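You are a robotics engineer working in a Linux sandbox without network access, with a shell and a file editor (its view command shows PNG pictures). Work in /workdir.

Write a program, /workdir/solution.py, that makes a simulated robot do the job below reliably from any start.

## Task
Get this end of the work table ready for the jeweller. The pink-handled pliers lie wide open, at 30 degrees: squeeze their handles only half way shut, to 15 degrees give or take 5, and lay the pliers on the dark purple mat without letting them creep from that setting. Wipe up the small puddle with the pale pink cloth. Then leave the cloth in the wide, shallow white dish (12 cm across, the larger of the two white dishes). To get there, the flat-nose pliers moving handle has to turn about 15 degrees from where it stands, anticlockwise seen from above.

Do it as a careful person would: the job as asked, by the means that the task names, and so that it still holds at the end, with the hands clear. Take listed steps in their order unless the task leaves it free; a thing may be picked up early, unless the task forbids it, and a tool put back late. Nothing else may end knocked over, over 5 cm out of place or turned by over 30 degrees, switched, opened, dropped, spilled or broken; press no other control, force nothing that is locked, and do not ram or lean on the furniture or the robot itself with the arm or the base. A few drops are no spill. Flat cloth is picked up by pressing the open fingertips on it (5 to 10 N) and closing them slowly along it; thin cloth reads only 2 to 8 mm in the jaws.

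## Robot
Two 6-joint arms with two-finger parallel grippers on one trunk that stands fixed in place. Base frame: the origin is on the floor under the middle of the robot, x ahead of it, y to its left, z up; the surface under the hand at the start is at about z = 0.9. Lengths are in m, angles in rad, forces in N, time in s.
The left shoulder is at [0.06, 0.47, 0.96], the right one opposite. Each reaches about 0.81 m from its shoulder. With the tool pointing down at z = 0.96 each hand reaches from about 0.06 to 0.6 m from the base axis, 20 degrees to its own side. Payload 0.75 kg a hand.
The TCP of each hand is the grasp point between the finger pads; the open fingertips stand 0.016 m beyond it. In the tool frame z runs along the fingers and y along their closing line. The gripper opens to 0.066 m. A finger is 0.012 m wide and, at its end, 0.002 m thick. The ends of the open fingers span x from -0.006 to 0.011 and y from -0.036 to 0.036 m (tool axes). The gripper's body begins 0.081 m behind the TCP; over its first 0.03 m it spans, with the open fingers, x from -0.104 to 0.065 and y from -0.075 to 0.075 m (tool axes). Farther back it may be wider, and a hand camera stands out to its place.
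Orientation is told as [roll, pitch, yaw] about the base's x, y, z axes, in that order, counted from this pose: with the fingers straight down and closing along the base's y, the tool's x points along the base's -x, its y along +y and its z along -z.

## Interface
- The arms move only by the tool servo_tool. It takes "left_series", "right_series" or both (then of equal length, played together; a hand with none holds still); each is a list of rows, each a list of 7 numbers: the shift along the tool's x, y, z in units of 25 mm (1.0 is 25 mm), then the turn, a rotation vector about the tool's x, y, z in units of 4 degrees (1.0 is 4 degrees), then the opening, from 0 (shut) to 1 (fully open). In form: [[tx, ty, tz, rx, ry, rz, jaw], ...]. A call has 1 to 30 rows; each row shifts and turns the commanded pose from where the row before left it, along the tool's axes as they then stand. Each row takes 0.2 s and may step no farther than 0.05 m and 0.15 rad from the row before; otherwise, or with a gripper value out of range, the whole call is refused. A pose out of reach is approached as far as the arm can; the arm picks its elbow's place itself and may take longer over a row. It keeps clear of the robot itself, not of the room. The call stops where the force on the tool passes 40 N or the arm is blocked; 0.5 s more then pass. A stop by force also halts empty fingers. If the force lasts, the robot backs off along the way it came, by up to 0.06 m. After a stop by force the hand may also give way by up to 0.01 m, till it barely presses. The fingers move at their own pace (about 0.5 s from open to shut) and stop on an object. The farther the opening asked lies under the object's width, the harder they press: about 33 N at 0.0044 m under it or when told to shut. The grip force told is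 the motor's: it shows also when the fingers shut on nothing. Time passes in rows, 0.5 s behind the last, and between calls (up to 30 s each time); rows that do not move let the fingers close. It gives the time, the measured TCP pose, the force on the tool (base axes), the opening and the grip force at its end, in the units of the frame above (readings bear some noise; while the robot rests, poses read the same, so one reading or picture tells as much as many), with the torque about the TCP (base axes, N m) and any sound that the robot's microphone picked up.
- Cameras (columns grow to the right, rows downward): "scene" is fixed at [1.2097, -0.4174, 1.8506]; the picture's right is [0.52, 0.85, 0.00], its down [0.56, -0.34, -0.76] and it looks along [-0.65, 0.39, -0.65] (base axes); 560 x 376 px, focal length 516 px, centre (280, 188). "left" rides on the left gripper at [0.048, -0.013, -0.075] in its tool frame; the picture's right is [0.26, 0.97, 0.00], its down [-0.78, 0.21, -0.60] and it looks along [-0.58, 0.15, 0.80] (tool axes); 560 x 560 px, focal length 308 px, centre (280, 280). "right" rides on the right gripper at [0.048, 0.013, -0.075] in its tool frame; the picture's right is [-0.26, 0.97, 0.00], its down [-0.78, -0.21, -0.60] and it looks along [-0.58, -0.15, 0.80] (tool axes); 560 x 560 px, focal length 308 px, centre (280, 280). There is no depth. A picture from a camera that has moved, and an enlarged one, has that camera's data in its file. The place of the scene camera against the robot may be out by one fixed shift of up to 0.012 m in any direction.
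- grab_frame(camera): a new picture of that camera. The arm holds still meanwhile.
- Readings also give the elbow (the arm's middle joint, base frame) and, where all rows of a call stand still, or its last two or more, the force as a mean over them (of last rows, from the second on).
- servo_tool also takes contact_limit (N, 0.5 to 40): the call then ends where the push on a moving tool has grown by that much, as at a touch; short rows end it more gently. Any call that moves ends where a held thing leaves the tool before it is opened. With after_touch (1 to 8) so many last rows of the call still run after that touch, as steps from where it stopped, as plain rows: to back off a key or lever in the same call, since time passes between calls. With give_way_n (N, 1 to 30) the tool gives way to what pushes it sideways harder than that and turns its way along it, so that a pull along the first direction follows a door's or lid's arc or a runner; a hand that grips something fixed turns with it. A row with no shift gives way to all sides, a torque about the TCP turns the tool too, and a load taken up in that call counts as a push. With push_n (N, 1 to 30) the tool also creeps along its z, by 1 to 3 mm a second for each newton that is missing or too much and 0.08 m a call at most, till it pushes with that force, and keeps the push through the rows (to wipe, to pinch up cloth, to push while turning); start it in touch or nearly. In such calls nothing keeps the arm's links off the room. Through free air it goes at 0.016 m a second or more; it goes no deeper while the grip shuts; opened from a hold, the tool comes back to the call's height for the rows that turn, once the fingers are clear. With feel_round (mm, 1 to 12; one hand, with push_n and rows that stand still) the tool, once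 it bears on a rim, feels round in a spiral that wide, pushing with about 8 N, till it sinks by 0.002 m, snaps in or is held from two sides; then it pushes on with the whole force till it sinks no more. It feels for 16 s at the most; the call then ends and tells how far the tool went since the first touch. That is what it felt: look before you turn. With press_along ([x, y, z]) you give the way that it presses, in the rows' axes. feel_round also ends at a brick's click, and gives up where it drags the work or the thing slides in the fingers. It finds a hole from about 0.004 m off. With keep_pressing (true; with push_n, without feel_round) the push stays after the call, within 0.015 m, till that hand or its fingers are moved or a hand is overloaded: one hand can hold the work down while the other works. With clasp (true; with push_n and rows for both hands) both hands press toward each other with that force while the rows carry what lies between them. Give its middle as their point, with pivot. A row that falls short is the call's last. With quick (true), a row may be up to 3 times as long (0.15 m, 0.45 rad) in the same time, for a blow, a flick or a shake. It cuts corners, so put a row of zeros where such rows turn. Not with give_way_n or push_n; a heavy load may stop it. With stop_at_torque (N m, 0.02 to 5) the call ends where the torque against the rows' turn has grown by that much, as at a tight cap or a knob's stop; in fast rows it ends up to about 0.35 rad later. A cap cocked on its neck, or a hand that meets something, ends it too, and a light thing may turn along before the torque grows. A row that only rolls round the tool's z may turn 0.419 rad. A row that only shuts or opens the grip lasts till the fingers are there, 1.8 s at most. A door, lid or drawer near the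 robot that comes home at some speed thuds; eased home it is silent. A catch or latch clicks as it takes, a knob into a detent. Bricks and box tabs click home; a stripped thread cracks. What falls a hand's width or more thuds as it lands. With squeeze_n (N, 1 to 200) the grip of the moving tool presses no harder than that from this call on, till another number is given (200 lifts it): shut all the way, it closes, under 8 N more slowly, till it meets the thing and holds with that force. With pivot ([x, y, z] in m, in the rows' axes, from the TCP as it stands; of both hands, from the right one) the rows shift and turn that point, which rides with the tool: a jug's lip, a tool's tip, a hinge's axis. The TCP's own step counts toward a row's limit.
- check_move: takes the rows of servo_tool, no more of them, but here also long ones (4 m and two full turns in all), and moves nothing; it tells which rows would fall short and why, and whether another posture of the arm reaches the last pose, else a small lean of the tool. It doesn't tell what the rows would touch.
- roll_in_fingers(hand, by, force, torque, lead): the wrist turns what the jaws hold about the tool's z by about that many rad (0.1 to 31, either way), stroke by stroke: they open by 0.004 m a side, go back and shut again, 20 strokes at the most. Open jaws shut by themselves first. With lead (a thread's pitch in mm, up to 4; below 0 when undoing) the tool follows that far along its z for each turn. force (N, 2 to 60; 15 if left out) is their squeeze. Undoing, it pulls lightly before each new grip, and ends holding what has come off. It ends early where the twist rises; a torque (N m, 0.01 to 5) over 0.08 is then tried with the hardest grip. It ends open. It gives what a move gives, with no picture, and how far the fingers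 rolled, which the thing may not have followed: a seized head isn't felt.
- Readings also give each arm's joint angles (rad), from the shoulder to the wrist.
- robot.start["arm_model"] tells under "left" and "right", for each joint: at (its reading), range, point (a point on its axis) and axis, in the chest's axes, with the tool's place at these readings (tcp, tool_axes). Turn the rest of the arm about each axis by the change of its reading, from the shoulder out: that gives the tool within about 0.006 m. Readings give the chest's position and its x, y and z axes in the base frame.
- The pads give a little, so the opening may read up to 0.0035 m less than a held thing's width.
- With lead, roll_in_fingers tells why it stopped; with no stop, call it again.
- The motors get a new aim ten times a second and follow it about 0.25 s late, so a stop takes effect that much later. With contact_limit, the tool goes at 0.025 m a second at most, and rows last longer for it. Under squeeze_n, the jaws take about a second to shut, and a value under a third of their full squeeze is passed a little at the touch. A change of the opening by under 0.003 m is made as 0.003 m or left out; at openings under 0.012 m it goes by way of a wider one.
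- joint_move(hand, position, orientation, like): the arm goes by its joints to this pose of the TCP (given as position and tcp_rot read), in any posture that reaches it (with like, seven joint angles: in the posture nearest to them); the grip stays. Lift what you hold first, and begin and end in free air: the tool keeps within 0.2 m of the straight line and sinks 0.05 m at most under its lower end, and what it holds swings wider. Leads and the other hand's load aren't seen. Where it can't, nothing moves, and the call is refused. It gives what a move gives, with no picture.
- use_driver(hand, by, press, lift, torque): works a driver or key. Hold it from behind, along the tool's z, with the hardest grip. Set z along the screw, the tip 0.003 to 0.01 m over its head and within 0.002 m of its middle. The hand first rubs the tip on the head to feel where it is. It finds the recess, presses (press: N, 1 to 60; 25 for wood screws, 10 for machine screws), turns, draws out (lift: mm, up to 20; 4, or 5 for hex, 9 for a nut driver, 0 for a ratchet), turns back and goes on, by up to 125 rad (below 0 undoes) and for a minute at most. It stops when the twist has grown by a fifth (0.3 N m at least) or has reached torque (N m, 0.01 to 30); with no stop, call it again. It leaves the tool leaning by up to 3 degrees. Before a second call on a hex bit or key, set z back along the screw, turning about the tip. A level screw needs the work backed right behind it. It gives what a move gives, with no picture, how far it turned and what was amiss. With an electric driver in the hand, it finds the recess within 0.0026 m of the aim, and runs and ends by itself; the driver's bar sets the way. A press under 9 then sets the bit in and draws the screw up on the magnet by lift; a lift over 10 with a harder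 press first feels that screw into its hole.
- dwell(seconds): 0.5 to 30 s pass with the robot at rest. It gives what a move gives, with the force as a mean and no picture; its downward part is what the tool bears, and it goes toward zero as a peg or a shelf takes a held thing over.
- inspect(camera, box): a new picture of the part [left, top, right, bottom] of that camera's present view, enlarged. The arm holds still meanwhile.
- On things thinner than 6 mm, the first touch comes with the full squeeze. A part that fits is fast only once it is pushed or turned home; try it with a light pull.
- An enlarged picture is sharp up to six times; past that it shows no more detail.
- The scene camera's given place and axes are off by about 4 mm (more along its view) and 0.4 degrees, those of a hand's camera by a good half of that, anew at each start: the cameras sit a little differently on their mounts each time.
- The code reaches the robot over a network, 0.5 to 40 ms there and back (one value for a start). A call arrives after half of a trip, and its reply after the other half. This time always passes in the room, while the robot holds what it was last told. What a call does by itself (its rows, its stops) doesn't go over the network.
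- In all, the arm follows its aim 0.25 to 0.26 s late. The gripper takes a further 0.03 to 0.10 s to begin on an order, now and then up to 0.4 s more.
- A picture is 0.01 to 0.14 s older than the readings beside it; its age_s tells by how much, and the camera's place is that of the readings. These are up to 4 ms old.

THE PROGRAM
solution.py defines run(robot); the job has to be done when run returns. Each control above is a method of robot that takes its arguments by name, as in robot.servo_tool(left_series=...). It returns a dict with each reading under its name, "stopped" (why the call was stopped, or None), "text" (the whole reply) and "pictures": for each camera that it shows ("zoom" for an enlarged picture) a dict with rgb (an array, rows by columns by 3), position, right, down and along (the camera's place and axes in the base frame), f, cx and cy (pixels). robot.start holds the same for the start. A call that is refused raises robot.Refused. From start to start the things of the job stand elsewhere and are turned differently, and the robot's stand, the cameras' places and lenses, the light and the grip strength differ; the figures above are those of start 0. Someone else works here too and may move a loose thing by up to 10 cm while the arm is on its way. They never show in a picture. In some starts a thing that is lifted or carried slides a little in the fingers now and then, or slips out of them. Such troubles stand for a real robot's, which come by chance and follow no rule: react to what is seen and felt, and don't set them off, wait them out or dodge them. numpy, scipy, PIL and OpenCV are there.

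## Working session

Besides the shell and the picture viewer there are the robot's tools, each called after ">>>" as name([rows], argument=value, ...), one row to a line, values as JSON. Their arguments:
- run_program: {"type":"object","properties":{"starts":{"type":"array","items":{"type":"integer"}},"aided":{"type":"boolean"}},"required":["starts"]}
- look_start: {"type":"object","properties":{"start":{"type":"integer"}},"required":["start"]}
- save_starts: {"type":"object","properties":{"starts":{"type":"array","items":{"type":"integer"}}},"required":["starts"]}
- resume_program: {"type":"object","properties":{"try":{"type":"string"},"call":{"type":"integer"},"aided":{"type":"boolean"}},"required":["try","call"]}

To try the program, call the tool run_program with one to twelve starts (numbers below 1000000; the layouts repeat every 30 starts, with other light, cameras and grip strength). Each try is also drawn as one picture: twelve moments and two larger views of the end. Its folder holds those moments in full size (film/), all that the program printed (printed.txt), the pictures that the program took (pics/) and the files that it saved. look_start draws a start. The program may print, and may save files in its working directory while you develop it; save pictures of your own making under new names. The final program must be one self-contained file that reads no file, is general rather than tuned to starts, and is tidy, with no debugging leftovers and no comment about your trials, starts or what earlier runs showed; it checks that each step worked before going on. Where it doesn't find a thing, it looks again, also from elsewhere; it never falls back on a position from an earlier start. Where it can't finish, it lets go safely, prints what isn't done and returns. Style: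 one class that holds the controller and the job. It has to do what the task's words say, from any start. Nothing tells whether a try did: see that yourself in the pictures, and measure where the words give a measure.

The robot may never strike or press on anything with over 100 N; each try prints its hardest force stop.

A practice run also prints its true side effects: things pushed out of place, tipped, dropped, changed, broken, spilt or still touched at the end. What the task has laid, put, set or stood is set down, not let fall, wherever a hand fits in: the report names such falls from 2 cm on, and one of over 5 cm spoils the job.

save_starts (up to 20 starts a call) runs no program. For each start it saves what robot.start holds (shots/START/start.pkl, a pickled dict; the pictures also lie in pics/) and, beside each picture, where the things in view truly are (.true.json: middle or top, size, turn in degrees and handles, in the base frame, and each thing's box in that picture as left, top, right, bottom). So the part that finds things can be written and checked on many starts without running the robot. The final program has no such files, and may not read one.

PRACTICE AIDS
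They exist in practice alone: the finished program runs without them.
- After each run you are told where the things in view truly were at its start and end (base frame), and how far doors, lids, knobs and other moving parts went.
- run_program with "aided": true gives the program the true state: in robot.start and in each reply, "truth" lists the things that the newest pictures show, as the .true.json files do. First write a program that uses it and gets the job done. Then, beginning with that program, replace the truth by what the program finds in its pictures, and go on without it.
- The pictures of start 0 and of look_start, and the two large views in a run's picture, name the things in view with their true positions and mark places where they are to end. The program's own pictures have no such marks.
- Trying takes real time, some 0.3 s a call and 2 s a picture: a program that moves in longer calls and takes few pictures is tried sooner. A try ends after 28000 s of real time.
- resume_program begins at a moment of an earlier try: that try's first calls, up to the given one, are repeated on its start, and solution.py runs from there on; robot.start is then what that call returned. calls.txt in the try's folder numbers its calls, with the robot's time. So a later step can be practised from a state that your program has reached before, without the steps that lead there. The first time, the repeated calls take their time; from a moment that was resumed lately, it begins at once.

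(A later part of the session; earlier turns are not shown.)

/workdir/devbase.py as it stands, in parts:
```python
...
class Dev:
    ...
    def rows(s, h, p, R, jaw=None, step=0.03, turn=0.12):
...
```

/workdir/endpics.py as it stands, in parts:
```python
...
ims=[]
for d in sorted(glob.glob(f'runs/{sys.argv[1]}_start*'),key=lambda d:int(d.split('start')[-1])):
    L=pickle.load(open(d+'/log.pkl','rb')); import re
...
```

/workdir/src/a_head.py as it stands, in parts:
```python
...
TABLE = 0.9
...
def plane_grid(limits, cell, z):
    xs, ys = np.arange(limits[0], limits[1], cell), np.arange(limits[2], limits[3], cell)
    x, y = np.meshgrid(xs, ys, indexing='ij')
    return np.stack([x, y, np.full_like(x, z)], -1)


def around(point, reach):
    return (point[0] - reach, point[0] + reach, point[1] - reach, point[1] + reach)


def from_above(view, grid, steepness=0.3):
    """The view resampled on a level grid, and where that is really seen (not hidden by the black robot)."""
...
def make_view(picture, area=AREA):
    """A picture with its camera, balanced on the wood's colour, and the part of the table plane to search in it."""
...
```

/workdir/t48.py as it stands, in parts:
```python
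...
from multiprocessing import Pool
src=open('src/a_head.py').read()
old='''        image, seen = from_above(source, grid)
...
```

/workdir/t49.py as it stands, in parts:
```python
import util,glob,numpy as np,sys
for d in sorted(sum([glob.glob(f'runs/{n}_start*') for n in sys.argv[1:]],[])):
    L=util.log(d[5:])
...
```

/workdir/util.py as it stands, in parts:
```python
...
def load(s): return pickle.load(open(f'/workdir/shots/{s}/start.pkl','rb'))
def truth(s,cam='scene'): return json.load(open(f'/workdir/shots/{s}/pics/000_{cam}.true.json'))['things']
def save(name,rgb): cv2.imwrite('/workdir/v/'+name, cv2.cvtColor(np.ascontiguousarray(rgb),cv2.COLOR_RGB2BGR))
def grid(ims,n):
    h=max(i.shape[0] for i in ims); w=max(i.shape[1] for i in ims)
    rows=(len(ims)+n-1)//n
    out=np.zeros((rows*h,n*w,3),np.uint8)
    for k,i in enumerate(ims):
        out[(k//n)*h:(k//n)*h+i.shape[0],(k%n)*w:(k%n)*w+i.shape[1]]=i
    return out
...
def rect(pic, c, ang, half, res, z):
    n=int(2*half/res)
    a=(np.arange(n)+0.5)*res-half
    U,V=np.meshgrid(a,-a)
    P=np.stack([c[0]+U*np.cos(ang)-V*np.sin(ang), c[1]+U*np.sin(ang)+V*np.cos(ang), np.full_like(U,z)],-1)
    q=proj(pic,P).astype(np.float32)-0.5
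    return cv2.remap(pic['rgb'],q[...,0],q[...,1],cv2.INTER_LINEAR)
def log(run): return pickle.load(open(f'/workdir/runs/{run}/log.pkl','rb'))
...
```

>>> run_program(starts=[1000,1001,1002,1003,1004,1005,1006,1007,1008,1009], aided=false)

```text
start 1000: the program ran to its end; ended at 298 s after 191 calls; force stops 0; side effects: none; picture: runs/037_start1000/film.png
truly, at the start (base frame, m): flat-nose pliers moving handle middle [0.532, -0.159, 0.905], turned to 30.0 degrees (shut 0.0, open 30.0); flat-nose pliers middle [0.49, -0.164, 0.905], turned -90.0 degrees; bead mat top [0.318, -0.223, 0.904], turned -6.0 degrees; polishing cloth middle [0.388, 0.006, 0.901], its own corners [[0.461, 0.085, 0.902], [0.314, 0.079, 0.902], [0.316, -0.068, 0.901], [0.463, -0.061, 0.901]], 100% lying open; drip dish top [0.598, 0.188, 0.904], turned 15.0 degrees; bead mat middle [0.318, -0.223, 0.902], turned -6.0 degrees; plain ring middle [0.42, 0.13, 0.903], turned 180.0 degrees; plain ring middle [0.47, 0.13, 0.903], turned 180.0 degrees; ring reducing press ram middle [0.47, 0.31, 1.037], slid to -0.0 (shut 0.0, open 0.046); ring reducing press lever middle [0.5, 0.284, 1.203], turned to -0.0 degrees (shut 0.0, open 65.0); drip dish middle [0.598, 0.188, 0.911], turned 15.0 degrees; glass bead middle [0.571, 0.323, 0.909], turned 161.0 degrees; glass bead middle [0.57, 0.339, 0.909], turned -178.0 degrees; glass bead middle [0.589, 0.321, 0.909], turned 176.0 degrees
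truly, at the end (base frame, m): flat-nose pliers moving handle middle [0.304, -0.204, 0.909], turned to 16.9 degrees (shut 0.0, open 30.0); flat-nose pliers middle [0.317, -0.237, 0.909], turned 3.0 degrees; bead mat top [0.318, -0.223, 0.904], turned -6.0 degrees; polishing cloth middle [0.605, 0.188, 0.92], its own corners [[0.625, 0.199, 0.905], [0.597, 0.175, 0.905], [0.63, 0.129, 0.925], [0.606, 0.186, 0.905]], 24% lying open; drip dish top [0.598, 0.188, 0.904], turned 15.0 degrees; ring reducing press ram middle [0.47, 0.31, 1.037], slid to -0.0 (shut 0.0, open 0.046); ring reducing press lever middle [0.5, 0.284, 1.203], turned to -0.0 degrees (shut 0.0, open 65.0); bead mat middle [0.318, -0.223, 0.902], turned -6.0 degrees; glass bead middle [0.57, 0.339, 0.909], turned -178.0 degrees; glass bead middle [0.571, 0.323, 0.909], turned 161.0 degrees; bead sorting tray middle [0.605, 0.38, 0.91], turned 180.0 degrees; glass bead middle [0.589, 0.321, 0.909], turned 176.0 degrees
truly, parts that move: flat-nose pliers moving handle turns from 0 (shut) to 30 (open) degrees: 30 at the start, 15 to 30 on the way, 16.9 at the end; ring reducing press ram slides from 0 (shut) to 46 (open) mm: -0 at the start, -0 to -0 on the way, -0 at the end; ring reducing press lever turns from 0 (shut) to 65 (open) degrees: -0 at the start, -0 to -0 on the way, -0 at the end
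Done: the pliers lie half shut on the mat, the table is dry and the cloth is in the dish.

start 1001: the program ran to its end; ended at 239 s after 165 calls; force stops 0; side effects: none; picture: runs/037_start1001/film.png
truly, at the start (base frame, m): flat-nose pliers moving handle middle [0.539, -0.04, 0.905], turned to 30.0 degrees (shut 0.0, open 30.0); flat-nose pliers middle [0.508, -0.068, 0.905], turned -55.0 degrees; bead mat top [0.3, -0.134, 0.904], turned 91.0 degrees; polishing cloth middle [0.388, 0.107, 0.901], its own corners [[0.461, 0.185, 0.902], [0.314, 0.179, 0.902], [0.316, 0.032, 0.901], [0.463, 0.039, 0.901]], 100% lying open; drip dish top [0.601, 0.301, 0.904], turned -5.0 degrees; plain ring middle [0.42, 0.23, 0.903], turned -180.0 degrees; plain ring middle [0.47, 0.23, 0.903], turned -180.0 degrees; bead mat middle [0.3, -0.134, 0.902], turned 91.0 degrees; ring reducing press ram middle [0.47, 0.41, 1.037], slid to -0.0 (shut 0.0, open 0.046); ring reducing press lever middle [0.5, 0.384, 1.203], turned to -0.0 degrees (shut 0.0, open 65.0); drip dish middle [0.601, 0.301, 0.911], turned -5.0 degrees
truly, at the end (base frame, m): flat-nose pliers moving handle middle [0.323, -0.118, 0.909], turned to 14.7 degrees (shut 0.0, open 30.0); flat-nose pliers middle [0.293, -0.136, 0.909], turned -80.0 degrees; bead mat top [0.303, -0.137, 0.904], turned 90.0 degrees; polishing cloth middle [0.606, 0.294, 0.926], its own corners [[0.595, 0.305, 0.906], [0.536, 0.264, 0.905], [0.63, 0.303, 0.905], [0.624, 0.327, 0.91]], 29% lying open; drip dish top [0.601, 0.301, 0.904], turned -5.0 degrees; ring reducing press ram middle [0.47, 0.41, 1.037], slid to -0.0 (shut 0.0, open 0.046); ring reducing press lever middle [0.5, 0.384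, 1.203], turned to -0.0 degrees (shut 0.0, open 65.0); glass bead middle [0.57, 0.481, 0.909], turned -161.0 degrees; glass bead middle [0.571, 0.464, 0.909], turned 157.0 degrees; glass bead middle [0.57, 0.439, 0.909], turned -178.0 degrees; glass bead middle [0.571, 0.423, 0.909], turned 161.0 degrees; plain ring middle [0.42, 0.23, 0.903], turned -180.0 degrees; glass bead middle [0.59, 0.438, 0.909], turned 156.0 degrees; glass bead middle [0.589, 0.422, 0.909], turned 176.0 degrees; bead sorting tray middle [0.605, 0.48, 0.91], turned 180.0 degrees; plain ring middle [0.47, 0.23, 0.903], turned -180.0 degrees
truly, parts that move: flat-nose pliers moving handle turns from 0 (shut) to 30 (open) degrees: 30 at the start, 13.6 to 30 on the way, 14.7 at the end; ring reducing press ram slides from 0 (shut) to 46 (open) mm: -0 at the start, -0 to -0 on the way, -0 at the end; ring reducing press lever turns from 0 (shut) to 65 (open) degrees: -0 at the start, -0 to -0 on the way, -0 at the end
Done: the pliers lie half shut on the mat, the table is dry and the cloth is in the dish.

start 1002: the program ran to its end; ended at 341 s after 221 calls; force stops 0; side effects: none; picture: runs/037_start1002/film.png
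truly, at the start (base frame, m): flat-nose pliers moving handle middle [0.513, -0.186, 0.905], turned to 30.0 degrees (shut 0.0, open 30.0); flat-nose pliers middle [0.484, -0.156, 0.905], turned -143.0 degrees; bead mat top [0.311, -0.238, 0.904], turned 164.0 degrees; polishing cloth middle [0.388, 0.006, 0.901], its own corners [[0.461, 0.085, 0.902], [0.314, 0.079, 0.902], [0.316, -0.068, 0.901], [0.463, -0.061, 0.901]], 100% lying open; drip dish top [0.592, 0.173, 0.904], turned -165.0 degrees; bead mat middle [0.311, -0.238, 0.902], turned 164.0 degrees; plain ring middle [0.42, 0.13, 0.903], turned 180.0 degrees; plain ring middle [0.47, 0.13, 0.903], turned 180.0 degrees; ring reducing press ram middle [0.47, 0.31, 1.037], slid to -0.0 (shut 0.0, open 0.046); ring reducing press lever middle [0.5, 0.284, 1.203], turned to -0.0 degrees (shut 0.0, open 65.0); drip dish middle [0.592, 0.173, 0.911], turned -165.0 degrees; glass bead middle [0.571, 0.323, 0.909], turned 161.0 degrees; glass bead middle [0.57, 0.339, 0.909], turned -178.0 degrees; glass bead middle [0.589, 0.321, 0.909], turned 176.0 degrees
truly, at the end (base frame, m): flat-nose pliers moving handle middle [0.319, -0.262, 0.909], turned to 16.8 degrees (shut 0.0, open 30.0); flat-nose pliers middle [0.31, -0.228, 0.909], turned 176.0 degrees; bead mat top [0.309, -0.24, 0.904], turned 164.0 degrees; polishing cloth middle [0.6, 0.173, 0.92], its own corners [[0.57, 0.181, 0.905], [0.568, 0.161, 0.915], [0.618, 0.126, 0.913], [0.603, 0.177, 0.905]], 24% lying open; drip dish top [0.592, 0.173, 0.904], turned -165.0 degrees; ring reducing press ram middle [0.47, 0.31, 1.037], slid to -0.0 (shut 0.0, open 0.046); ring reducing press lever middle [0.5, 0.284, 1.203], turned to -0.0 degrees (shut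 0.0, open 65.0); bead mat middle [0.309, -0.24, 0.902], turned 164.0 degrees; glass bead middle [0.57, 0.455, 0.909], turned -175.0 degrees; glass bead middle [0.571, 0.438, 0.909], turned 175.0 degrees; glass bead middle [0.57, 0.396, 0.909], turned -177.0 degrees; glass bead middle [0.589, 0.454, 0.909], turned 163.0 degrees; glass bead middle [0.571, 0.38, 0.909], turned -161.0 degrees; glass bead middle [0.59, 0.437, 0.909], turned 166.0 degrees; glass bead middle [0.59, 0.397, 0.909], turned -159.0 degrees; glass bead middle [0.589, 0.38, 0.909], turned 174.0 degrees
truly, parts that move: flat-nose pliers moving handle turns from 0 (shut) to 30 (open) degrees: 30 at the start, 14.6 to 30 on the way, 16.8 at the end; ring reducing press ram slides from 0 (shut) to 46 (open) mm: -0 at the start, -0 to -0 on the way, -0 at the end; ring reducing press lever turns from 0 (shut) to 65 (open) degrees: -0 at the start, -0 to -0 on the way, -0 at the end
Done: the pliers lie half shut on the mat, the table is dry and the cloth is in the dish.

start 1003: the program ran to its end; ended at 227 s after 149 calls; force stops 0; side effects: none; picture: runs/037_start1003/film.png
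truly, at the start (base frame, m): flat-nose pliers moving handle middle [0.529, -0.096, 0.905], turned to 30.0 degrees (shut 0.0, open 30.0); flat-nose pliers middle [0.487, -0.097, 0.905], turned -96.0 degrees; bead mat top [0.327, -0.153, 0.904], turned 111.0 degrees; polishing cloth middle [0.388, 0.057, 0.901], its own corners [[0.461, 0.135, 0.902], [0.314, 0.129, 0.902], [0.316, -0.018, 0.901], [0.463, -0.011, 0.901]], 100% lying open; drip dish top [0.587, 0.153, 0.904], turned -175.0 degrees; plain ring middle [0.42, 0.18, 0.903], turned -180.0 degrees; plain ring middle [0.47, 0.18, 0.903], turned -180.0 degrees; bead mat middle [0.327, -0.153, 0.902], turned 111.0 degrees; ring reducing press ram middle [0.47, 0.36, 1.037], slid to -0.0 (shut 0.0, open 0.046); ring reducing press lever middle [0.5, 0.334, 1.203], turned to -0.0 degrees (shut 0.0, open 65.0); drip dish middle [0.587, 0.153, 0.911], turned -175.0 degrees
truly, at the end (base frame, m): flat-nose pliers moving handle middle [0.336, -0.13, 0.909], turned to 13.7 degrees (shut 0.0, open 30.0); flat-nose pliers middle [0.314, -0.157, 0.909], turned -62.0 degrees; bead mat top [0.326, -0.154, 0.904], turned 111.0 degrees; polishing cloth middle [0.585, 0.145, 0.925], its own corners [[0.601, 0.157, 0.914], [0.513, 0.151, 0.904], [0.618, 0.144, 0.905], [0.623, 0.137, 0.905]], 29% lying open; drip dish top [0.587, 0.153, 0.904], turned -175.0 degrees; ring reducing press ram middle [0.47, 0.36, 1.037], slid to -0.0 (shut 0.0, open 0.046); ring reducing press lever middle [0.5, 0.334, 1.203], turned to -0.0 degrees (shut 0.0, open 65.0); bead sorting tray middle [0.605, 0.43, 0.91], turned 180.0 degrees; plain ring middle [0.42, 0.18, 0.903], turned -180.0 degrees; bead mat middle [0.326, -0.154, 0.902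], turned 111.0 degrees; plain ring middle [0.47, 0.18, 0.903], turned -180.0 degrees
truly, parts that move: flat-nose pliers moving handle turns from 0 (shut) to 30 (open) degrees: 30 at the start, 13.7 to 30 on the way, 13.7 at the end; ring reducing press ram slides from 0 (shut) to 46 (open) mm: -0 at the start, -0 to -0 on the way, -0 at the end; ring reducing press lever turns from 0 (shut) to 65 (open) degrees: -0 at the start, -0 to -0 on the way, -0 at the end; composing table clasps drawer slides from 0 (shut) to 668 (open) mm: 0 at the start, 0 to 0 on the way, 0 at the end; composing table chains drawer slides from 0 (shut) to 668 (open) mm: 0 at the start, 0 to 0 on the way, 0 at the end
Done: the pliers lie half shut on the mat, the table is dry and the cloth is in the dish.

start 1004: the program ran to its end; ended at 262 s after 170 calls; force stops 0; side effects: none; picture: runs/037_start1004/film.png
truly, at the start (base frame, m): flat-nose pliers moving handle middle [0.542, -0.139, 0.905], turned to 30.0 degrees (shut 0.0, open 30.0); flat-nose pliers middle [0.503, -0.155, 0.905], turned -75.0 degrees; bead mat top [0.317, -0.281, 0.904], turned -78.0 degrees; polishing cloth middle [0.388, 0.007, 0.901], its own corners [[0.461, 0.085, 0.902], [0.314, 0.079, 0.902], [0.316, -0.068, 0.901], [0.463, -0.061, 0.901]], 100% lying open; drip dish top [0.582, 0.119, 0.904], turned 177.0 degrees; bead mat middle [0.317, -0.281, 0.902], turned -78.0 degrees; plain ring middle [0.42, 0.13, 0.903], turned -180.0 degrees; plain ring middle [0.47, 0.13, 0.903], turned -180.0 degrees; ring reducing press ram middle [0.47, 0.31, 1.037], slid to -0.0 (shut 0.0, open 0.046); ring reducing press lever middle [0.5, 0.284, 1.203], turned to -0.0 degrees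 (shut 0.0, open 65.0); drip dish middle [0.582, 0.119, 0.911], turned 177.0 degrees; glass bead middle [0.571, 0.323, 0.909], turned 161.0 degrees; glass bead middle [0.57, 0.339, 0.909], turned -178.0 degrees; glass bead middle [0.589, 0.322, 0.909], turned 176.0 degrees
truly, at the end (base frame, m): flat-nose pliers moving handle middle [0.329, -0.26, 0.909], turned to 15.9 degrees (shut 0.0, open 30.0); flat-nose pliers middle [0.303, -0.283, 0.909], turned -69.0 degrees; bead mat top [0.315, -0.282, 0.904], turned -78.0 degrees; polishing cloth middle [0.585, 0.118, 0.919], its own corners [[0.603, 0.155, 0.905], [0.579, 0.125, 0.905], [0.541, 0.114, 0.905], [0.614, 0.111, 0.905]], 28% lying open; drip dish top [0.582, 0.119, 0.904], turned 177.0 degrees; ring reducing press ram middle [0.47, 0.31, 1.037], slid to -0.0 (shut 0.0, open 0.046); bead mat middle [0.315, -0.282, 0.902], turned -78.0 degrees; ring reducing press lever middle [0.5, 0.284, 1.203], turned to -0.0 degrees (shut 0.0, open 65.0); glass bead middle [0.57, 0.339, 0.909], turned -178.0 degrees; glass bead middle [0.571, 0.323, 0.909], turned 161.0 degrees; bead sorting tray middle [0.605, 0.38, 0.91], turned 180.0 degrees; glass bead middle [0.589, 0.322, 0.909], turned 176.0 degrees
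truly, parts that move: flat-nose pliers moving handle turns from 0 (shut) to 30 (open) degrees: 30 at the start, 14.7 to 30 on the way, 15.9 at the end; ring reducing press ram slides from 0 (shut) to 46 (open) mm: -0 at the start, -0 to -0 on the way, -0 at the end; ring reducing press lever turns from 0 (shut) to 65 (open) degrees: -0 at the start, -0 to -0 on the way, -0 at the end
Done: the pliers lie half shut on the mat, the table is dry and the cloth is in the dish.

start 1005: the program ran to its end; ended at 254 s after 166 calls; force stops 0; side effects: none; picture: runs/037_start1005/film.png
truly, at the start (base frame, m): flat-nose pliers moving handle middle [0.532, -0.059, 0.905], turned to 30.0 degrees (shut 0.0, open 30.0); flat-nose pliers middle [0.49, -0.064, 0.905], turned -90.0 degrees; bead mat top [0.336, -0.122, 0.904], turned -152.0 degrees; polishing cloth middle [0.388, 0.106, 0.901], its own corners [[0.461, 0.185, 0.902], [0.314, 0.179, 0.902], [0.316, 0.032, 0.901], [0.463, 0.039, 0.901]], 100% lying open; drip dish top [0.625, 0.264, 0.904], turned 75.0 degrees; plain ring middle [0.42, 0.23, 0.903], turned 180.0 degrees; plain ring middle [0.47, 0.23, 0.903], turned 180.0 degrees; bead mat middle [0.336, -0.122, 0.902], turned -152.0 degrees; ring reducing press ram middle [0.47, 0.41, 1.037], slid to -0.0 (shut 0.0, open 0.046); ring reducing press lever middle [0.5, 0.384, 1.203], turned to -0.0 degrees (shut 0.0, open 65.0); drip dish middle [0.625, 0.264, 0.911], turned 75.0 degrees
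truly, at the end (base frame, m): flat-nose pliers moving handle middle [0.31, -0.11, 0.909], turned to 14.2 degrees (shut 0.0, open 30.0); flat-nose pliers middle [0.339, -0.129, 0.909], turned 36.0 degrees; bead mat top [0.335, -0.122, 0.904], turned -152.0 degrees; polishing cloth middle [0.617, 0.255, 0.921], its own corners [[0.619, 0.271, 0.905], [0.564, 0.222, 0.903], [0.637, 0.25, 0.905], [0.638, 0.291, 0.906]], 28% lying open; drip dish top [0.625, 0.264, 0.904], turned 75.0 degrees; ring reducing press ram middle [0.47, 0.41, 1.037], slid to -0.0 (shut 0.0, open 0.046); ring reducing press lever middle [0.5, 0.384, 1.203], turned to -0.0 degrees (shut 0.0, open 65.0); bead sorting tray middle [0.605, 0.48, 0.91], turned 180.0 degrees
truly, parts that move: flat-nose pliers moving handle turns from 0 (shut) to 30 (open) degrees: 30 at the start, 13.2 to 30 on the way, 14.2 at the end; ring reducing press ram slides from 0 (shut) to 46 (open) mm: -0 at the start, -0 to -0 on the way, -0 at the end; ring reducing press lever turns from 0 (shut) to 65 (open) degrees: -0 at the start, -0 to -0 on the way, -0 at the end; composing table clasps drawer slides from 0 (shut) to 668 (open) mm: 0 at the start, 0 to 0 on the way, 0 at the end; composing table chains drawer slides from 0 (shut) to 668 (open) mm: 0 at the start, 0 to 0 on the way, 0 at the end
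Done: the pliers lie half shut on the mat, the table is dry and the cloth is in the dish.

start 1006: the program ran to its end; ended at 284 s after 174 calls; force stops 0; side effects: none; picture: runs/037_start1006/film.png
truly, at the start (base frame, m): flat-nose pliers moving handle middle [0.573, -0.188, 0.905], turned to 30.0 degrees (shut 0.0, open 30.0); flat-nose pliers middle [0.551, -0.223, 0.905], turned -38.0 degrees; bead mat top [0.356, -0.27, 0.904], turned -120.0 degrees; polishing cloth middle [0.438, -0.044, 0.901], its own corners [[0.511, 0.035, 0.902], [0.364, 0.029, 0.902], [0.366, -0.118, 0.901], [0.513, -0.111, 0.901]], 100% lying open; drip dish top [0.618, 0.119, 0.904], turned 37.0 degrees; bead mat middle [0.356, -0.27, 0.902], turned -120.0 degrees; plain ring middle [0.47, 0.08, 0.903], turned 180.0 degrees; plain ring middle [0.52, 0.08, 0.903], turned 180.0 degrees; ring reducing press ram middle [0.52, 0.26, 1.037], slid to -0.0 (shut 0.0, open 0.046); ring reducing press lever middle [0.55, 0.234, 1.203], turned to -0.0 degrees (shut 0.0, open 65.0); drip dish middle [0.618, 0.119, 0.911], turned 37.0 degrees; glass bead middle [0.621, 0.273, 0.909], turned 161.0 degrees; glass bead middle [0.62, 0.289, 0.909], turned -178.0 degrees; glass bead middle [0.639, 0.271, 0.909], turned 176.0 degrees
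truly, at the end (base frame, m): flat-nose pliers moving handle middle [0.38, -0.264, 0.909], turned to 17.7 degrees (shut 0.0, open 30.0); flat-nose pliers middle [0.344, -0.262, 0.909], turned -112.0 degrees; bead mat top [0.356, -0.27, 0.904], turned -120.0 degrees; polishing cloth middle [0.626, 0.113, 0.92], its own corners [[0.612, 0.146, 0.905], [0.583, 0.123, 0.905], [0.636, 0.056, 0.901], [0.614, 0.121, 0.921]], 29% lying open; drip dish top [0.618, 0.119, 0.904], turned 37.0 degrees; bead mat middle [0.356, -0.27, 0.902], turned -120.0 degrees; ring reducing press ram middle [0.52, 0.26, 1.037], slid to -0.0 (shut 0.0, open 0.046); ring reducing press lever middle [0.55, 0.234, 1.203], turned to -0.0 degrees (shut 0.0, open 65.0); glass bead middle [0.621, 0.388, 0.909], turned 175.0 degrees; glass bead middle [0.62, 0.371, 0.909], turned -161.0 degrees; glass bead middle [0.62, 0.346, 0.909], turned -177.0 degrees; glass bead middle [0.64, 0.387, 0.909], turned 166.0 degrees; glass bead middle [0.621, 0.33, 0.909], turned -161.0 degrees; glass bead middle [0.639, 0.371, 0.909], turned -163.0 degrees; glass bead middle [0.621, 0.313, 0.909], turned 157.0 degrees; glass bead middle [0.64, 0.347, 0.909], turned -159.0 degrees
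truly, parts that move: flat-nose pliers moving handle turns from 0 (shut) to 30 (open) degrees: 30 at the start, 14.7 to 30 on the way, 17.7 at the end; ring reducing press ram slides from 0 (shut) to 46 (open) mm: -0 at the start, -0 to -0 on the way, -0 at the end; ring reducing press lever turns from 0 (shut) to 65 (open) degrees: -0 at the start, -0 to -0 on the way, -0 at the end
Done: the pliers lie half shut on the mat, the table is dry and the cloth is in the dish.

start 1007: the program ran to its end; ended at 326 s after 220 calls; force stops 0; side effects: none; picture: runs/037_start1007/film.png
truly, at the start (base frame, m): flat-nose pliers moving handle middle [0.532, -0.059, 0.905], turned to 30.0 degrees (shut 0.0, open 30.0); flat-nose pliers middle [0.49, -0.064, 0.905], turned -90.0 degrees; bead mat top [0.33, -0.138, 0.904], turned -173.0 degrees; polishing cloth middle [0.388, 0.106, 0.901], its own corners [[0.461, 0.185, 0.902], [0.314, 0.179, 0.902], [0.316, 0.032, 0.901], [0.463, 0.039, 0.901]], 100% lying open; drip dish top [0.612, 0.237, 0.904], turned 29.0 degrees; plain ring middle [0.42, 0.23, 0.903], turned 180.0 degrees; plain ring middle [0.47, 0.23, 0.903], turned 180.0 degrees; bead mat middle [0.33, -0.138, 0.902], turned -173.0 degrees; ring reducing press ram middle [0.47, 0.41, 1.037], slid to -0.0 (shut 0.0, open 0.046); ring reducing press lever middle [0.5, 0.384, 1.203], turned to -0.0 degrees (shut 0.0, open 65.0); drip dish middle [0.612, 0.237, 0.911], turned 29.0 degrees
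truly, at the end (base frame, m): flat-nose pliers moving handle middle [0.313, -0.117, 0.909], turned to 14.5 degrees (shut 0.0, open 30.0); flat-nose pliers middle [0.333, -0.145, 0.909], turned 14.0 degrees; bead mat top [0.331, -0.133, 0.904], turned -173.0 degrees; polishing cloth middle [0.612, 0.233, 0.919], its own corners [[0.62, 0.251, 0.905], [0.565, 0.215, 0.911], [0.6, 0.206, 0.905], [0.622, 0.255, 0.907]], 25% lying open; drip dish top [0.612, 0.237, 0.904], turned 29.0 degrees; ring reducing press ram middle [0.47, 0.41, 1.037], slid to -0.0 (shut 0.0, open 0.046); ring reducing press lever middle [0.5, 0.384, 1.203], turned to -0.0 degrees (shut 0.0, open 65.0); bead sorting tray middle [0.605, 0.48, 0.91], turned 180.0 degrees
truly, parts that move: flat-nose pliers moving handle turns from 0 (shut) to 30 (open) degrees: 30 at the start, 14.5 to 30 on the way, 14.5 at the end; ring reducing press ram slides from 0 (shut) to 46 (open) mm: -0 at the start, -0 to -0 on the way, -0 at the end; ring reducing press lever turns from 0 (shut) to 65 (open) degrees: -0 at the start, -0 to -0 on the way, -0 at the end; composing table clasps drawer slides from 0 (shut) to 668 (open) mm: 0 at the start, 0 to 0 on the way, 0 at the end; composing table chains drawer slides from 0 (shut) to 668 (open) mm: 0 at the start, 0 to 0 on the way, 0 at the end
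Done: the pliers lie half shut on the mat, the table is dry and the cloth is in the dish.

start 1008: the program ran to its end; ended at 305 s after 194 calls; force stops 0; side effects: none; picture: runs/037_start1008/film.png
truly, at the start (base frame, m): flat-nose pliers moving handle middle [0.561, -0.14, 0.905], turned to 30.0 degrees (shut 0.0, open 30.0); flat-nose pliers middle [0.532, -0.111, 0.905], turned -142.0 degrees; bead mat top [0.445, -0.24, 0.904], turned 90.0 degrees; polishing cloth middle [0.438, 0.057, 0.901], its own corners [[0.511, 0.135, 0.902], [0.364, 0.129, 0.902], [0.366, -0.018, 0.901], [0.513, -0.011, 0.901]], 100% lying open; drip dish top [0.665, 0.222, 0.904], turned -3.0 degrees; bead mat middle [0.445, -0.24, 0.902], turned 90.0 degrees; plain ring middle [0.47, 0.18, 0.903], turned -180.0 degrees; plain ring middle [0.52, 0.18, 0.903], turned -180.0 degrees; ring reducing press ram middle [0.52, 0.36, 1.037], slid to -0.0 (shut 0.0, open 0.046); ring reducing press lever middle [0.55, 0.334, 1.203], turned to -0.0 degrees (shut 0.0, open 65.0); drip dish middle [0.665, 0.222, 0.911], turned -3.0 degrees
truly, at the end (base frame, m): flat-nose pliers moving handle middle [0.418, -0.255, 0.909], turned to 17.1 degrees (shut 0.0, open 30.0); flat-nose pliers middle [0.45, -0.238, 0.909], turned 99.0 degrees; bead mat top [0.439, -0.24, 0.904], turned 89.0 degrees; polishing cloth middle [0.669, 0.223, 0.917], its own corners [[0.657, 0.25, 0.906], [0.645, 0.205, 0.917], [0.667, 0.172, 0.912], [0.678, 0.217, 0.905]], 24% lying open; drip dish top [0.665, 0.222, 0.904], turned -3.0 degrees; ring reducing press ram middle [0.52, 0.36, 1.037], slid to -0.0 (shut 0.0, open 0.046); ring reducing press lever middle [0.55, 0.334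, 1.203], turned to -0.0 degrees (shut 0.0, open 65.0); bead mat middle [0.439, -0.24, 0.902], turned 89.0 degrees; glass bead middle [0.62, 0.389, 0.909], turned -178.0 degrees; glass bead middle [0.621, 0.373, 0.909], turned 161.0 degrees; plain ring middle [0.47, 0.18, 0.903], turned -180.0 degrees; glass bead middle [0.639, 0.372, 0.909], turned 176.0 degrees; bead sorting tray middle [0.655, 0.43, 0.91], turned 180.0 degrees
truly, parts that move: flat-nose pliers moving handle turns from 0 (shut) to 30 (open) degrees: 30 at the start, 15.4 to 30 on the way, 17.1 at the end; ring reducing press ram slides from 0 (shut) to 46 (open) mm: -0 at the start, -0 to -0 on the way, -0 at the end; ring reducing press lever turns from 0 (shut) to 65 (open) degrees: -0 at the start, -0 to -0 on the way, -0 at the end; composing table clasps drawer slides from 0 (shut) to 668 (open) mm: 0 at the start, 0 to 0 on the way, 0 at the end
Done: the pliers lie half shut on the mat, the table is dry and the cloth is in the dish.

start 1009: the program ran to its end; ended at 330 s after 225 calls; force stops 0; side effects: none; picture: runs/037_start1009/film.png
truly, at the start (base frame, m): flat-nose pliers moving handle middle [0.532, -0.059, 0.905], turned to 30.0 degrees (shut 0.0, open 30.0); flat-nose pliers middle [0.491, -0.064, 0.905], turned -90.0 degrees; bead mat top [0.383, -0.134, 0.904], turned 7.0 degrees; polishing cloth middle [0.388, 0.107, 0.901], its own corners [[0.461, 0.185, 0.902], [0.314, 0.179, 0.902], [0.316, 0.032, 0.901], [0.463, 0.039, 0.901]], 100% lying open; drip dish top [0.633, 0.209, 0.904], turned 174.0 degrees; plain ring middle [0.42, 0.23, 0.903], turned -180.0 degrees; plain ring middle [0.47, 0.23, 0.903], turned -180.0 degrees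; ring reducing press ram middle [0.47, 0.41, 1.037], slid to -0.0 (shut 0.0, open 0.046); ring reducing press lever middle [0.5, 0.384, 1.203], turned to -0.0 degrees (shut 0.0, open 65.0); bead mat middle [0.383, -0.134, 0.902], turned 7.0 degrees; drip dish middle [0.633, 0.209, 0.911], turned 174.0 degrees
truly, at the end (base frame, m): flat-nose pliers moving handle middle [0.365, -0.112, 0.909], turned to 15.0 degrees (shut 0.0, open 30.0); flat-nose pliers middle [0.386, -0.14, 0.909], turned 18.0 degrees; bead mat top [0.383, -0.134, 0.904], turned 7.0 degrees; polishing cloth middle [0.634, 0.206, 0.924], its own corners [[0.633, 0.211, 0.906], [0.559, 0.225, 0.909], [0.629, 0.167, 0.905], [0.685, 0.2, 0.911]], 28% lying open; drip dish top [0.633, 0.209, 0.904], turned 174.0 degrees; ring reducing press ram middle [0.47, 0.41, 1.037], slid to -0.0 (shut 0.0, open 0.046); ring reducing press lever middle [0.5, 0.384, 1.203], turned to -0.0 degrees (shut 0.0, open 65.0); bead sorting tray middle [0.605, 0.48, 0.91], turned 180.0 degrees; plain ring middle [0.47, 0.23, 0.903], turned -180.0 degrees; bead mat middle [0.383, -0.134, 0.902], turned 7.0 degrees
truly, parts that move: flat-nose pliers moving handle turns from 0 (shut) to 30 (open) degrees: 30 at the start, 10.3 to 30 on the way, 15 at the end; ring reducing press ram slides from 0 (shut) to 46 (open) mm: -0 at the start, -0 to -0 on the way, -0 at the end; ring reducing press lever turns from 0 (shut) to 65 (open) degrees: -0 at the start, -0 to -0 on the way, -0 at the end; composing table clasps drawer slides from 0 (shut) to 668 (open) mm: 0 at the start, 0 to 0 on the way, 0 at the end; composing table chains drawer slides from 0 (shut) to 668 (open) mm: 0 at the start, 0 to 0 on the way, 0 at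 the end
Done: the pliers lie half shut on the mat, the table is dry and the cloth is in the dish.
```

```bash
cd /workdir && ls runs/037_start1001 runs/037_start1001/film | tr '\n' ' '; ls runs/037_start1001/pics | tail -12 | tr '\n' ' '; cat runs/037_start1001/pics/$(ls runs/037_start1001/pics | grep json | tail -1) | head -c 600
```

```text
runs/037_start1001: calls.txt film film.png pics printed.txt solution.py  runs/037_start1001/film: 00_0s.png 01_10s.png 02_30s.png 03_47s.png 04_64s.png 05_86s.png 06_112s.png 07_136s.png 08_162s.png 09_163s.png 10_212s.png 11_239s.png 162_left.json 162_left.png 181_zoom.json 181_zoom.png 185_zoom.json 185_zoom.png 192_zoom.json 192_zoom.png 193_zoom.json 193_zoom.png 194_zoom.json 194_zoom.png {"position": [0.8528, 0.5307, 1.6564], "right": [-0.7557, 0.655, 0.0], "down": [0.4801, 0.5539, -0.6803], "along": [-0.4455, -0.5141, -0.733], "f": 1351.4, "cx": 330.9, "cy": 322.5, "age_s": 0.036}
```

```bash
cd /workdir && cat > ends.py <<'E'
# per try: the table before, and the last enlarged picture that shows puddle place and dish
import util,glob,sys,cv2,numpy as np
ims=[]
for d in sorted(glob.glob(f'runs/{sys.argv[1]}_start*')):
    z=sorted(glob.glob(d+'/pics/*_zoom.png'))
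    for f in (z[0],z[-3]):
        p=cv2.cvtColor(cv2.imread(f),cv2.COLOR_BGR2RGB); s=min(400/p.shape[1],300/p.shape[0])
        p=cv2.resize(p,None,fx=s,fy=s,interpolation=cv2.INTER_AREA).copy(); cv2.putText(p,d.split('start')[1],(4,18),0,0.6,(255,0,0),2); ims.append(p)
util.save('a.png',util.grid(ims,4))
E
python3 ends.py 037
```

```text
(no output)
```

View /workdir/v/a.png

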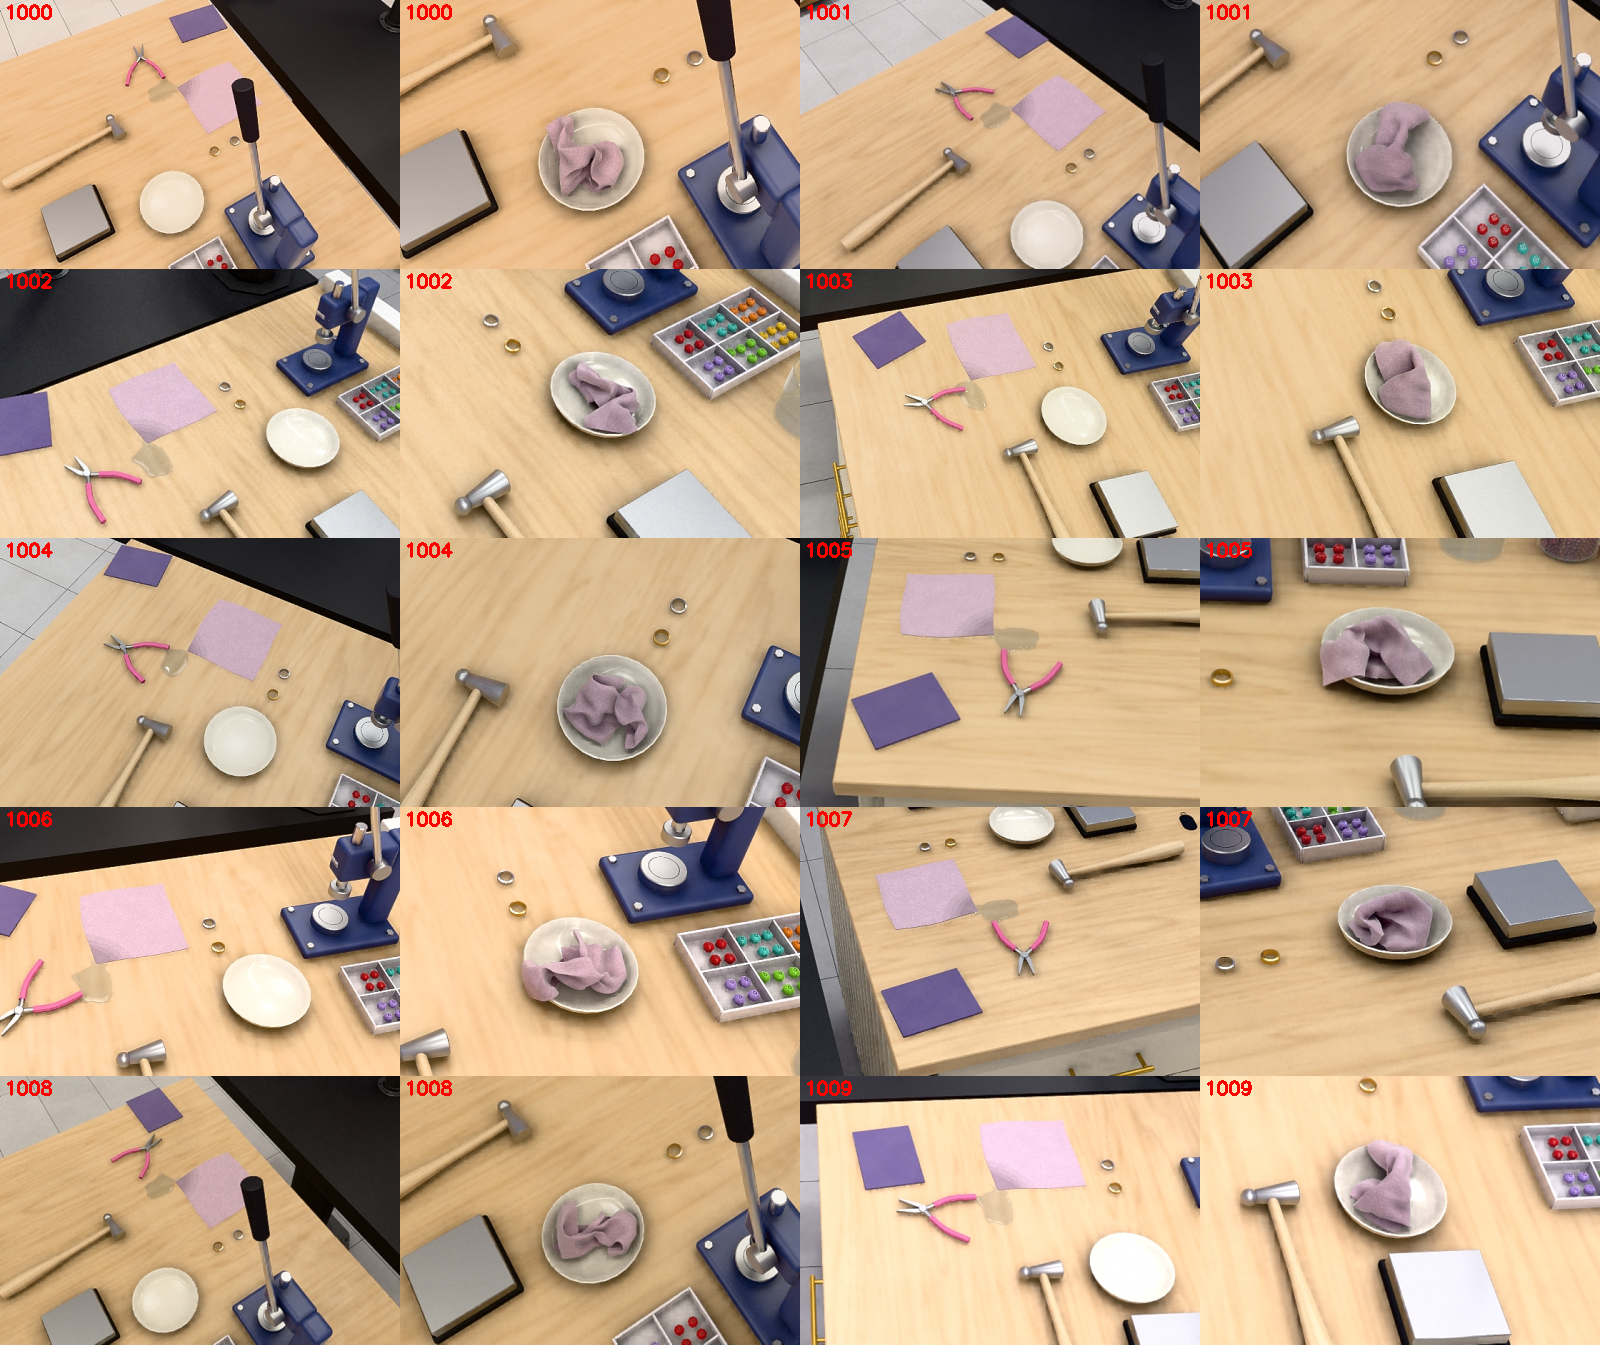

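```bash
cd /workdir && cat > puddles.py <<'E'
# the puddle's place seen from above, in the first and in the last scene picture that shows it
import util,glob,sys,cv2,json,numpy as np
exec(open('src/a_head.py').read())
def pic(f):
    p=json.load(open(f[:-3]+'json')); p={k:(np.array(v) if isinstance(v,list) else v) for k,v in p.items()}
    p['rgb']=cv2.cvtColor(cv2.imread(f),cv2.COLOR_BGR2RGB); return p
ims=[]
for d in sorted(sum([glob.glob(f'runs/{n}_start*') for n in sys.argv[1:]],[])):
    s=int(d.split('start')[1]); c=[o for o in util.truth(s%30) if o['name']=='polishing cloth'][0]['centre']
    m=np.array([c[0]+.112,c[1]-.076,TABLE]); z=sorted(glob.glob(d+'/pics/*_zoom.png'))
    def shows(f):
        v=make_view(pic(f)); return from_above(v,plane_grid(around(m,.05),.005,TABLE))[1].mean()>.97
    last=next(f for f in z[::-1] if shows(f))
    for f in (z[0],last):
        p=util.rect(pic(f),m,0,.08,.0008,TABLE).copy(); cv2.putText(p,f"{s} #{f.split('/')[-1][:3]}",(4,16),0,0.5,(255,0,0),1); ims.append(p)
util.save('a.png',util.grid(ims,8))
E
python3 puddles.py 037; cat > t50.py <<'E'
import util,glob,numpy as np,sys
np.set_printoptions(linewidth=200,suppress=True)
for d in sys.argv[1:]:
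    L=util.log(d); print(d)
    D=np.array([o for m,k,r in L for o in r.get('truth',[]) if o['name']=='drip dish' and 'top' in o][-1]['top']); D[2]=.9
    last=None; rows=[]
    for i,(m,k,r) in enumerate(L):
        if 'left_position' in r: P=np.array(r['left_position'])
        for o in r.get('truth',[]):
            if o['name']=='polishing cloth' and 'own_corners' in o and np.linalg.norm((o['centre']-D)[:2])<.05:
                C=((np.array(o['own_corners'])-D)*1000).round().astype(int)
                if last is None or abs(C-last).max()>6: rows.append(f"  {i} tcp {((P-D)*1000).round().astype(int)} mid {((o['centre']-D)*1000).round().astype(int)} {C.tolist()}"); last=C
    print('\n'.join(rows[:5]))
E
python3 t50.py 036_start55 036_start85 036_start62 032_start32 033_start51
```

```text
036_start55
  158 tcp [-18  -3 174] mid [-11   3 128] [[-13, 0, 93], [-74, 6, 104], [20, -6, 86], [17, 23, 93]]
  159 tcp [-12  -2 160] mid [ -6   4 114] [[-7, 3, 79], [-69, 4, 91], [24, -5, 73], [20, 21, 78]]
  161 tcp [-13  -6  79] mid [-6  1 34] [[-10, -4, 5], [-70, -2, 11], [27, -9, 5], [21, 20, 5]]
  163 tcp [-11  -3  72] mid [-4  7 26] [[-12, -6, 5], [-70, 0, 1], [27, -9, 5], [21, 20, 5]]
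036_start85
  150 tcp [-12 -13 166] mid [ -7 -10 120] [[-19, -15, 71], [-60, -37, 90], [13, -14, 82], [36, -7, 95]]
  151 tcp [ -7 -13 152] mid [ -1 -10 106] [[-13, -15, 57], [-52, -40, 76], [19, -13, 68], [42, -7, 82]]
  153 tcp [ -6 -12  48] mid [  1 -11  19] [[-20, -29, 5], [-57, -44, 1], [16, -14, 5], [44, -5, 7]]
  171 tcp [ -9 -20  27] mid [  5 -13  20] [[-13, -26, 5], [-65, -32, 9], [19, -17, 5], [46, -7, 7]]
  172 tcp [-10 -20 130] mid [  1 -17 112] [[-19, -39, 99], [-67, -34, 114], [8, -32, 86], [42, -19, 75]]
036_start62
  145 tcp [-12  -7 134] mid [-12  -6  94] [[7, -6, 49], [-61, -7, 62], [-12, -29, 74], [15, 4, 48]]
  146 tcp [ -3  -1 140] mid [ -2  -1 100] [[14, -3, 54], [-51, -5, 68], [-1, -25, 81], [30, 8, 55]]
  148 tcp [-9 -4 48] mid [-5 -2 21] [[15, 0, 5], [-40, 20, 12], [-7, -25, 9], [26, 10, 8]]
032_start32
  146 tcp [-14 -10 133] mid [-16  -9  94] [[-28, -3, 53], [-64, -13, 61], [14, -5, 58], [25, 1, 58]]
  147 tcp [ -2  -5 142] mid [ -3  -5 102] [[-14, 0, 61], [-52, -8, 68], [28, -1, 67], [39, 5, 67]]
  149 tcp [-10  -7  43] mid [-10  -9  19] [[-30, 7, 5], [-79, -12, 1], [24, -2, 7], [35, 4, 5]]
033_start51
  154 tcp [ -8   0 159] mid [-10   4 118] [[-22, 31, 78], [-61, -8, 94], [-5, -15, 73], [34, 12, 91]]
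  155 tcp [ -1  -3 148] mid [ -3   1 107] [[-15, 26, 66], [-56, -14, 85], [1, -19, 62], [39, 7, 78]]
  158 tcp [-2 -6 58] mid [-5 -2 24] [[-25, 27, 5], [-70, -19, 25], [0, -23, 5], [37, 4, 10]]
  159 tcp [-2 -5 56] mid [-6 -2 22] [[-25, 27, 5], [-75, -13, 18], [0, -23, 5], [38, 4, 8]]
```

View /workdir/v/a.png

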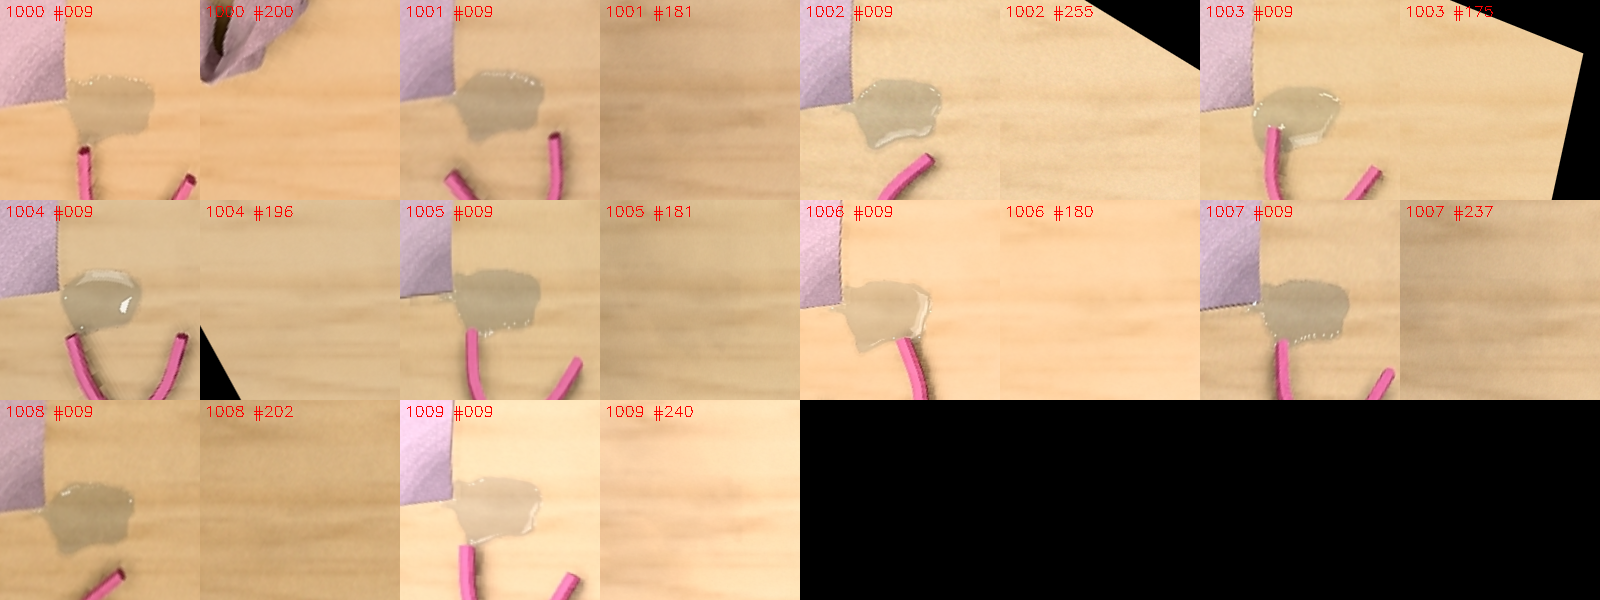

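```bash
cd /workdir && cat > t51.py <<'E'
import util,glob,numpy as np,sys,re
np.set_printoptions(linewidth=200,suppress=True)
R=[]
for d in sorted(sum([glob.glob(f'runs/{n}_start*') for n in sys.argv[1:]],[])):
    t=open(d+'/dev.txt').read()
    if 'STOWED' not in t: continue
    t=t[:t.index('STOWED')]; L=util.log(d[5:]); n=int(re.findall(r'#(\d+)\]',t)[-1])
    m=re.findall(r'lowered p \[([^\]]*)\] swing \[([^\]]*)\] yaw (\S+)',t)[-1]; yaw=np.radians(float(m[2])); lean=np.linalg.norm(np.array(m[1].split(),float))
    def T(nm,key):
        for _,k,r in L[:n][::-1]:
            for o in r.get('truth',[]):
                if o['name']==nm and key in o: return o
    c=T('polishing cloth','corners'); D=np.array(T('drip dish','top')['top'])[:2]
    A=np.array([[np.cos(yaw),-np.sin(yaw)],[np.sin(yaw),np.cos(yaw)]])
    P=(np.array(c['corners'])[:,:2]-D)@A*1000; O=(np.array(c['own_corners'])[:,:2]-D)@A*1000; M=(np.array(c['centre'])[:2]-D)@A*1000
    R.append((t.count('pinched'),d[5:],round(np.degrees(yaw)),round(lean),*P.mean(0).round(),*M.round(),round(O[:,0].min()),round(O[:,0].max()),round(np.linalg.norm(O,axis=1).max())))
print('pinches run yaw lean | rect centre, mean (ahead,left) | corner min max ahead, worst r')
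for r in sorted(R): print(*[int(x) if isinstance(x,float) else x for x in r])
E
python3 t51.py 031 032 033 036
```

```text
pinches run yaw lean | rect centre, mean (ahead,left) | corner min max ahead, worst r
1 032_start21 -10 25 0 -7 -2 -7 -66 44 75
1 032_start32 -10 24 -15 -3 -5 -9 -75 34 78
1 032_start41 48 31 -1 -16 -1 -3 -42 42 69
1 033_start101 48 32 -5 -1 2 6 -52 29 57
1 033_start43 -31 33 -2 1 2 5 -42 45 50
1 033_start51 -10 25 -17 -4 -6 -3 -72 37 76
1 033_start55 5 32 -15 -11 -6 -10 -74 32 75
1 033_start79 -21 36 -5 -3 -2 2 -63 21 64
1 036_start55 5 37 -10 9 -4 7 -70 26 70
1 036_start62 -8 23 0 -3 0 0 -42 24 46
1 036_start85 6 37 -10 -15 0 -11 -63 43 73
2 032_start23 0 43 2 3 5 -2 -20 6 41
2 032_start33 -3 35 8 0 10 -2 -27 12 47
2 032_start35 -3 43 4 -17 -3 -7 -10 32 45
2 032_start36 -2 47 10 -8 -8 3 -41 62 65
2 032_start37 -6 32 11 8 9 4 -29 27 46
2 032_start38 37 39 3 -11 3 -7 -30 41 75
2 032_start42 16 32 -4 -2 0 -4 -38 17 41
2 033_start44 -18 35 -4 -3 1 0 -28 21 46
2 033_start46 11 51 7 -18 8 -1 -15 22 78
2 033_start48 7 39 5 16 -2 8 -28 36 42
2 033_start67 -6 37 11 -2 15 -4 -15 36 36
2 033_start74 -20 34 -3 -5 -2 -2 -45 33 46
2 033_start80 -3 39 7 -10 5 -3 -38 11 59
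2 036_start102 17 36 3 -2 6 -3 -21 21 41
2 036_start12 14 31 -2 -2 5 -5 -26 19 46
2 036_start72 35 43 -3 -4 -6 5 -44 26 48
```

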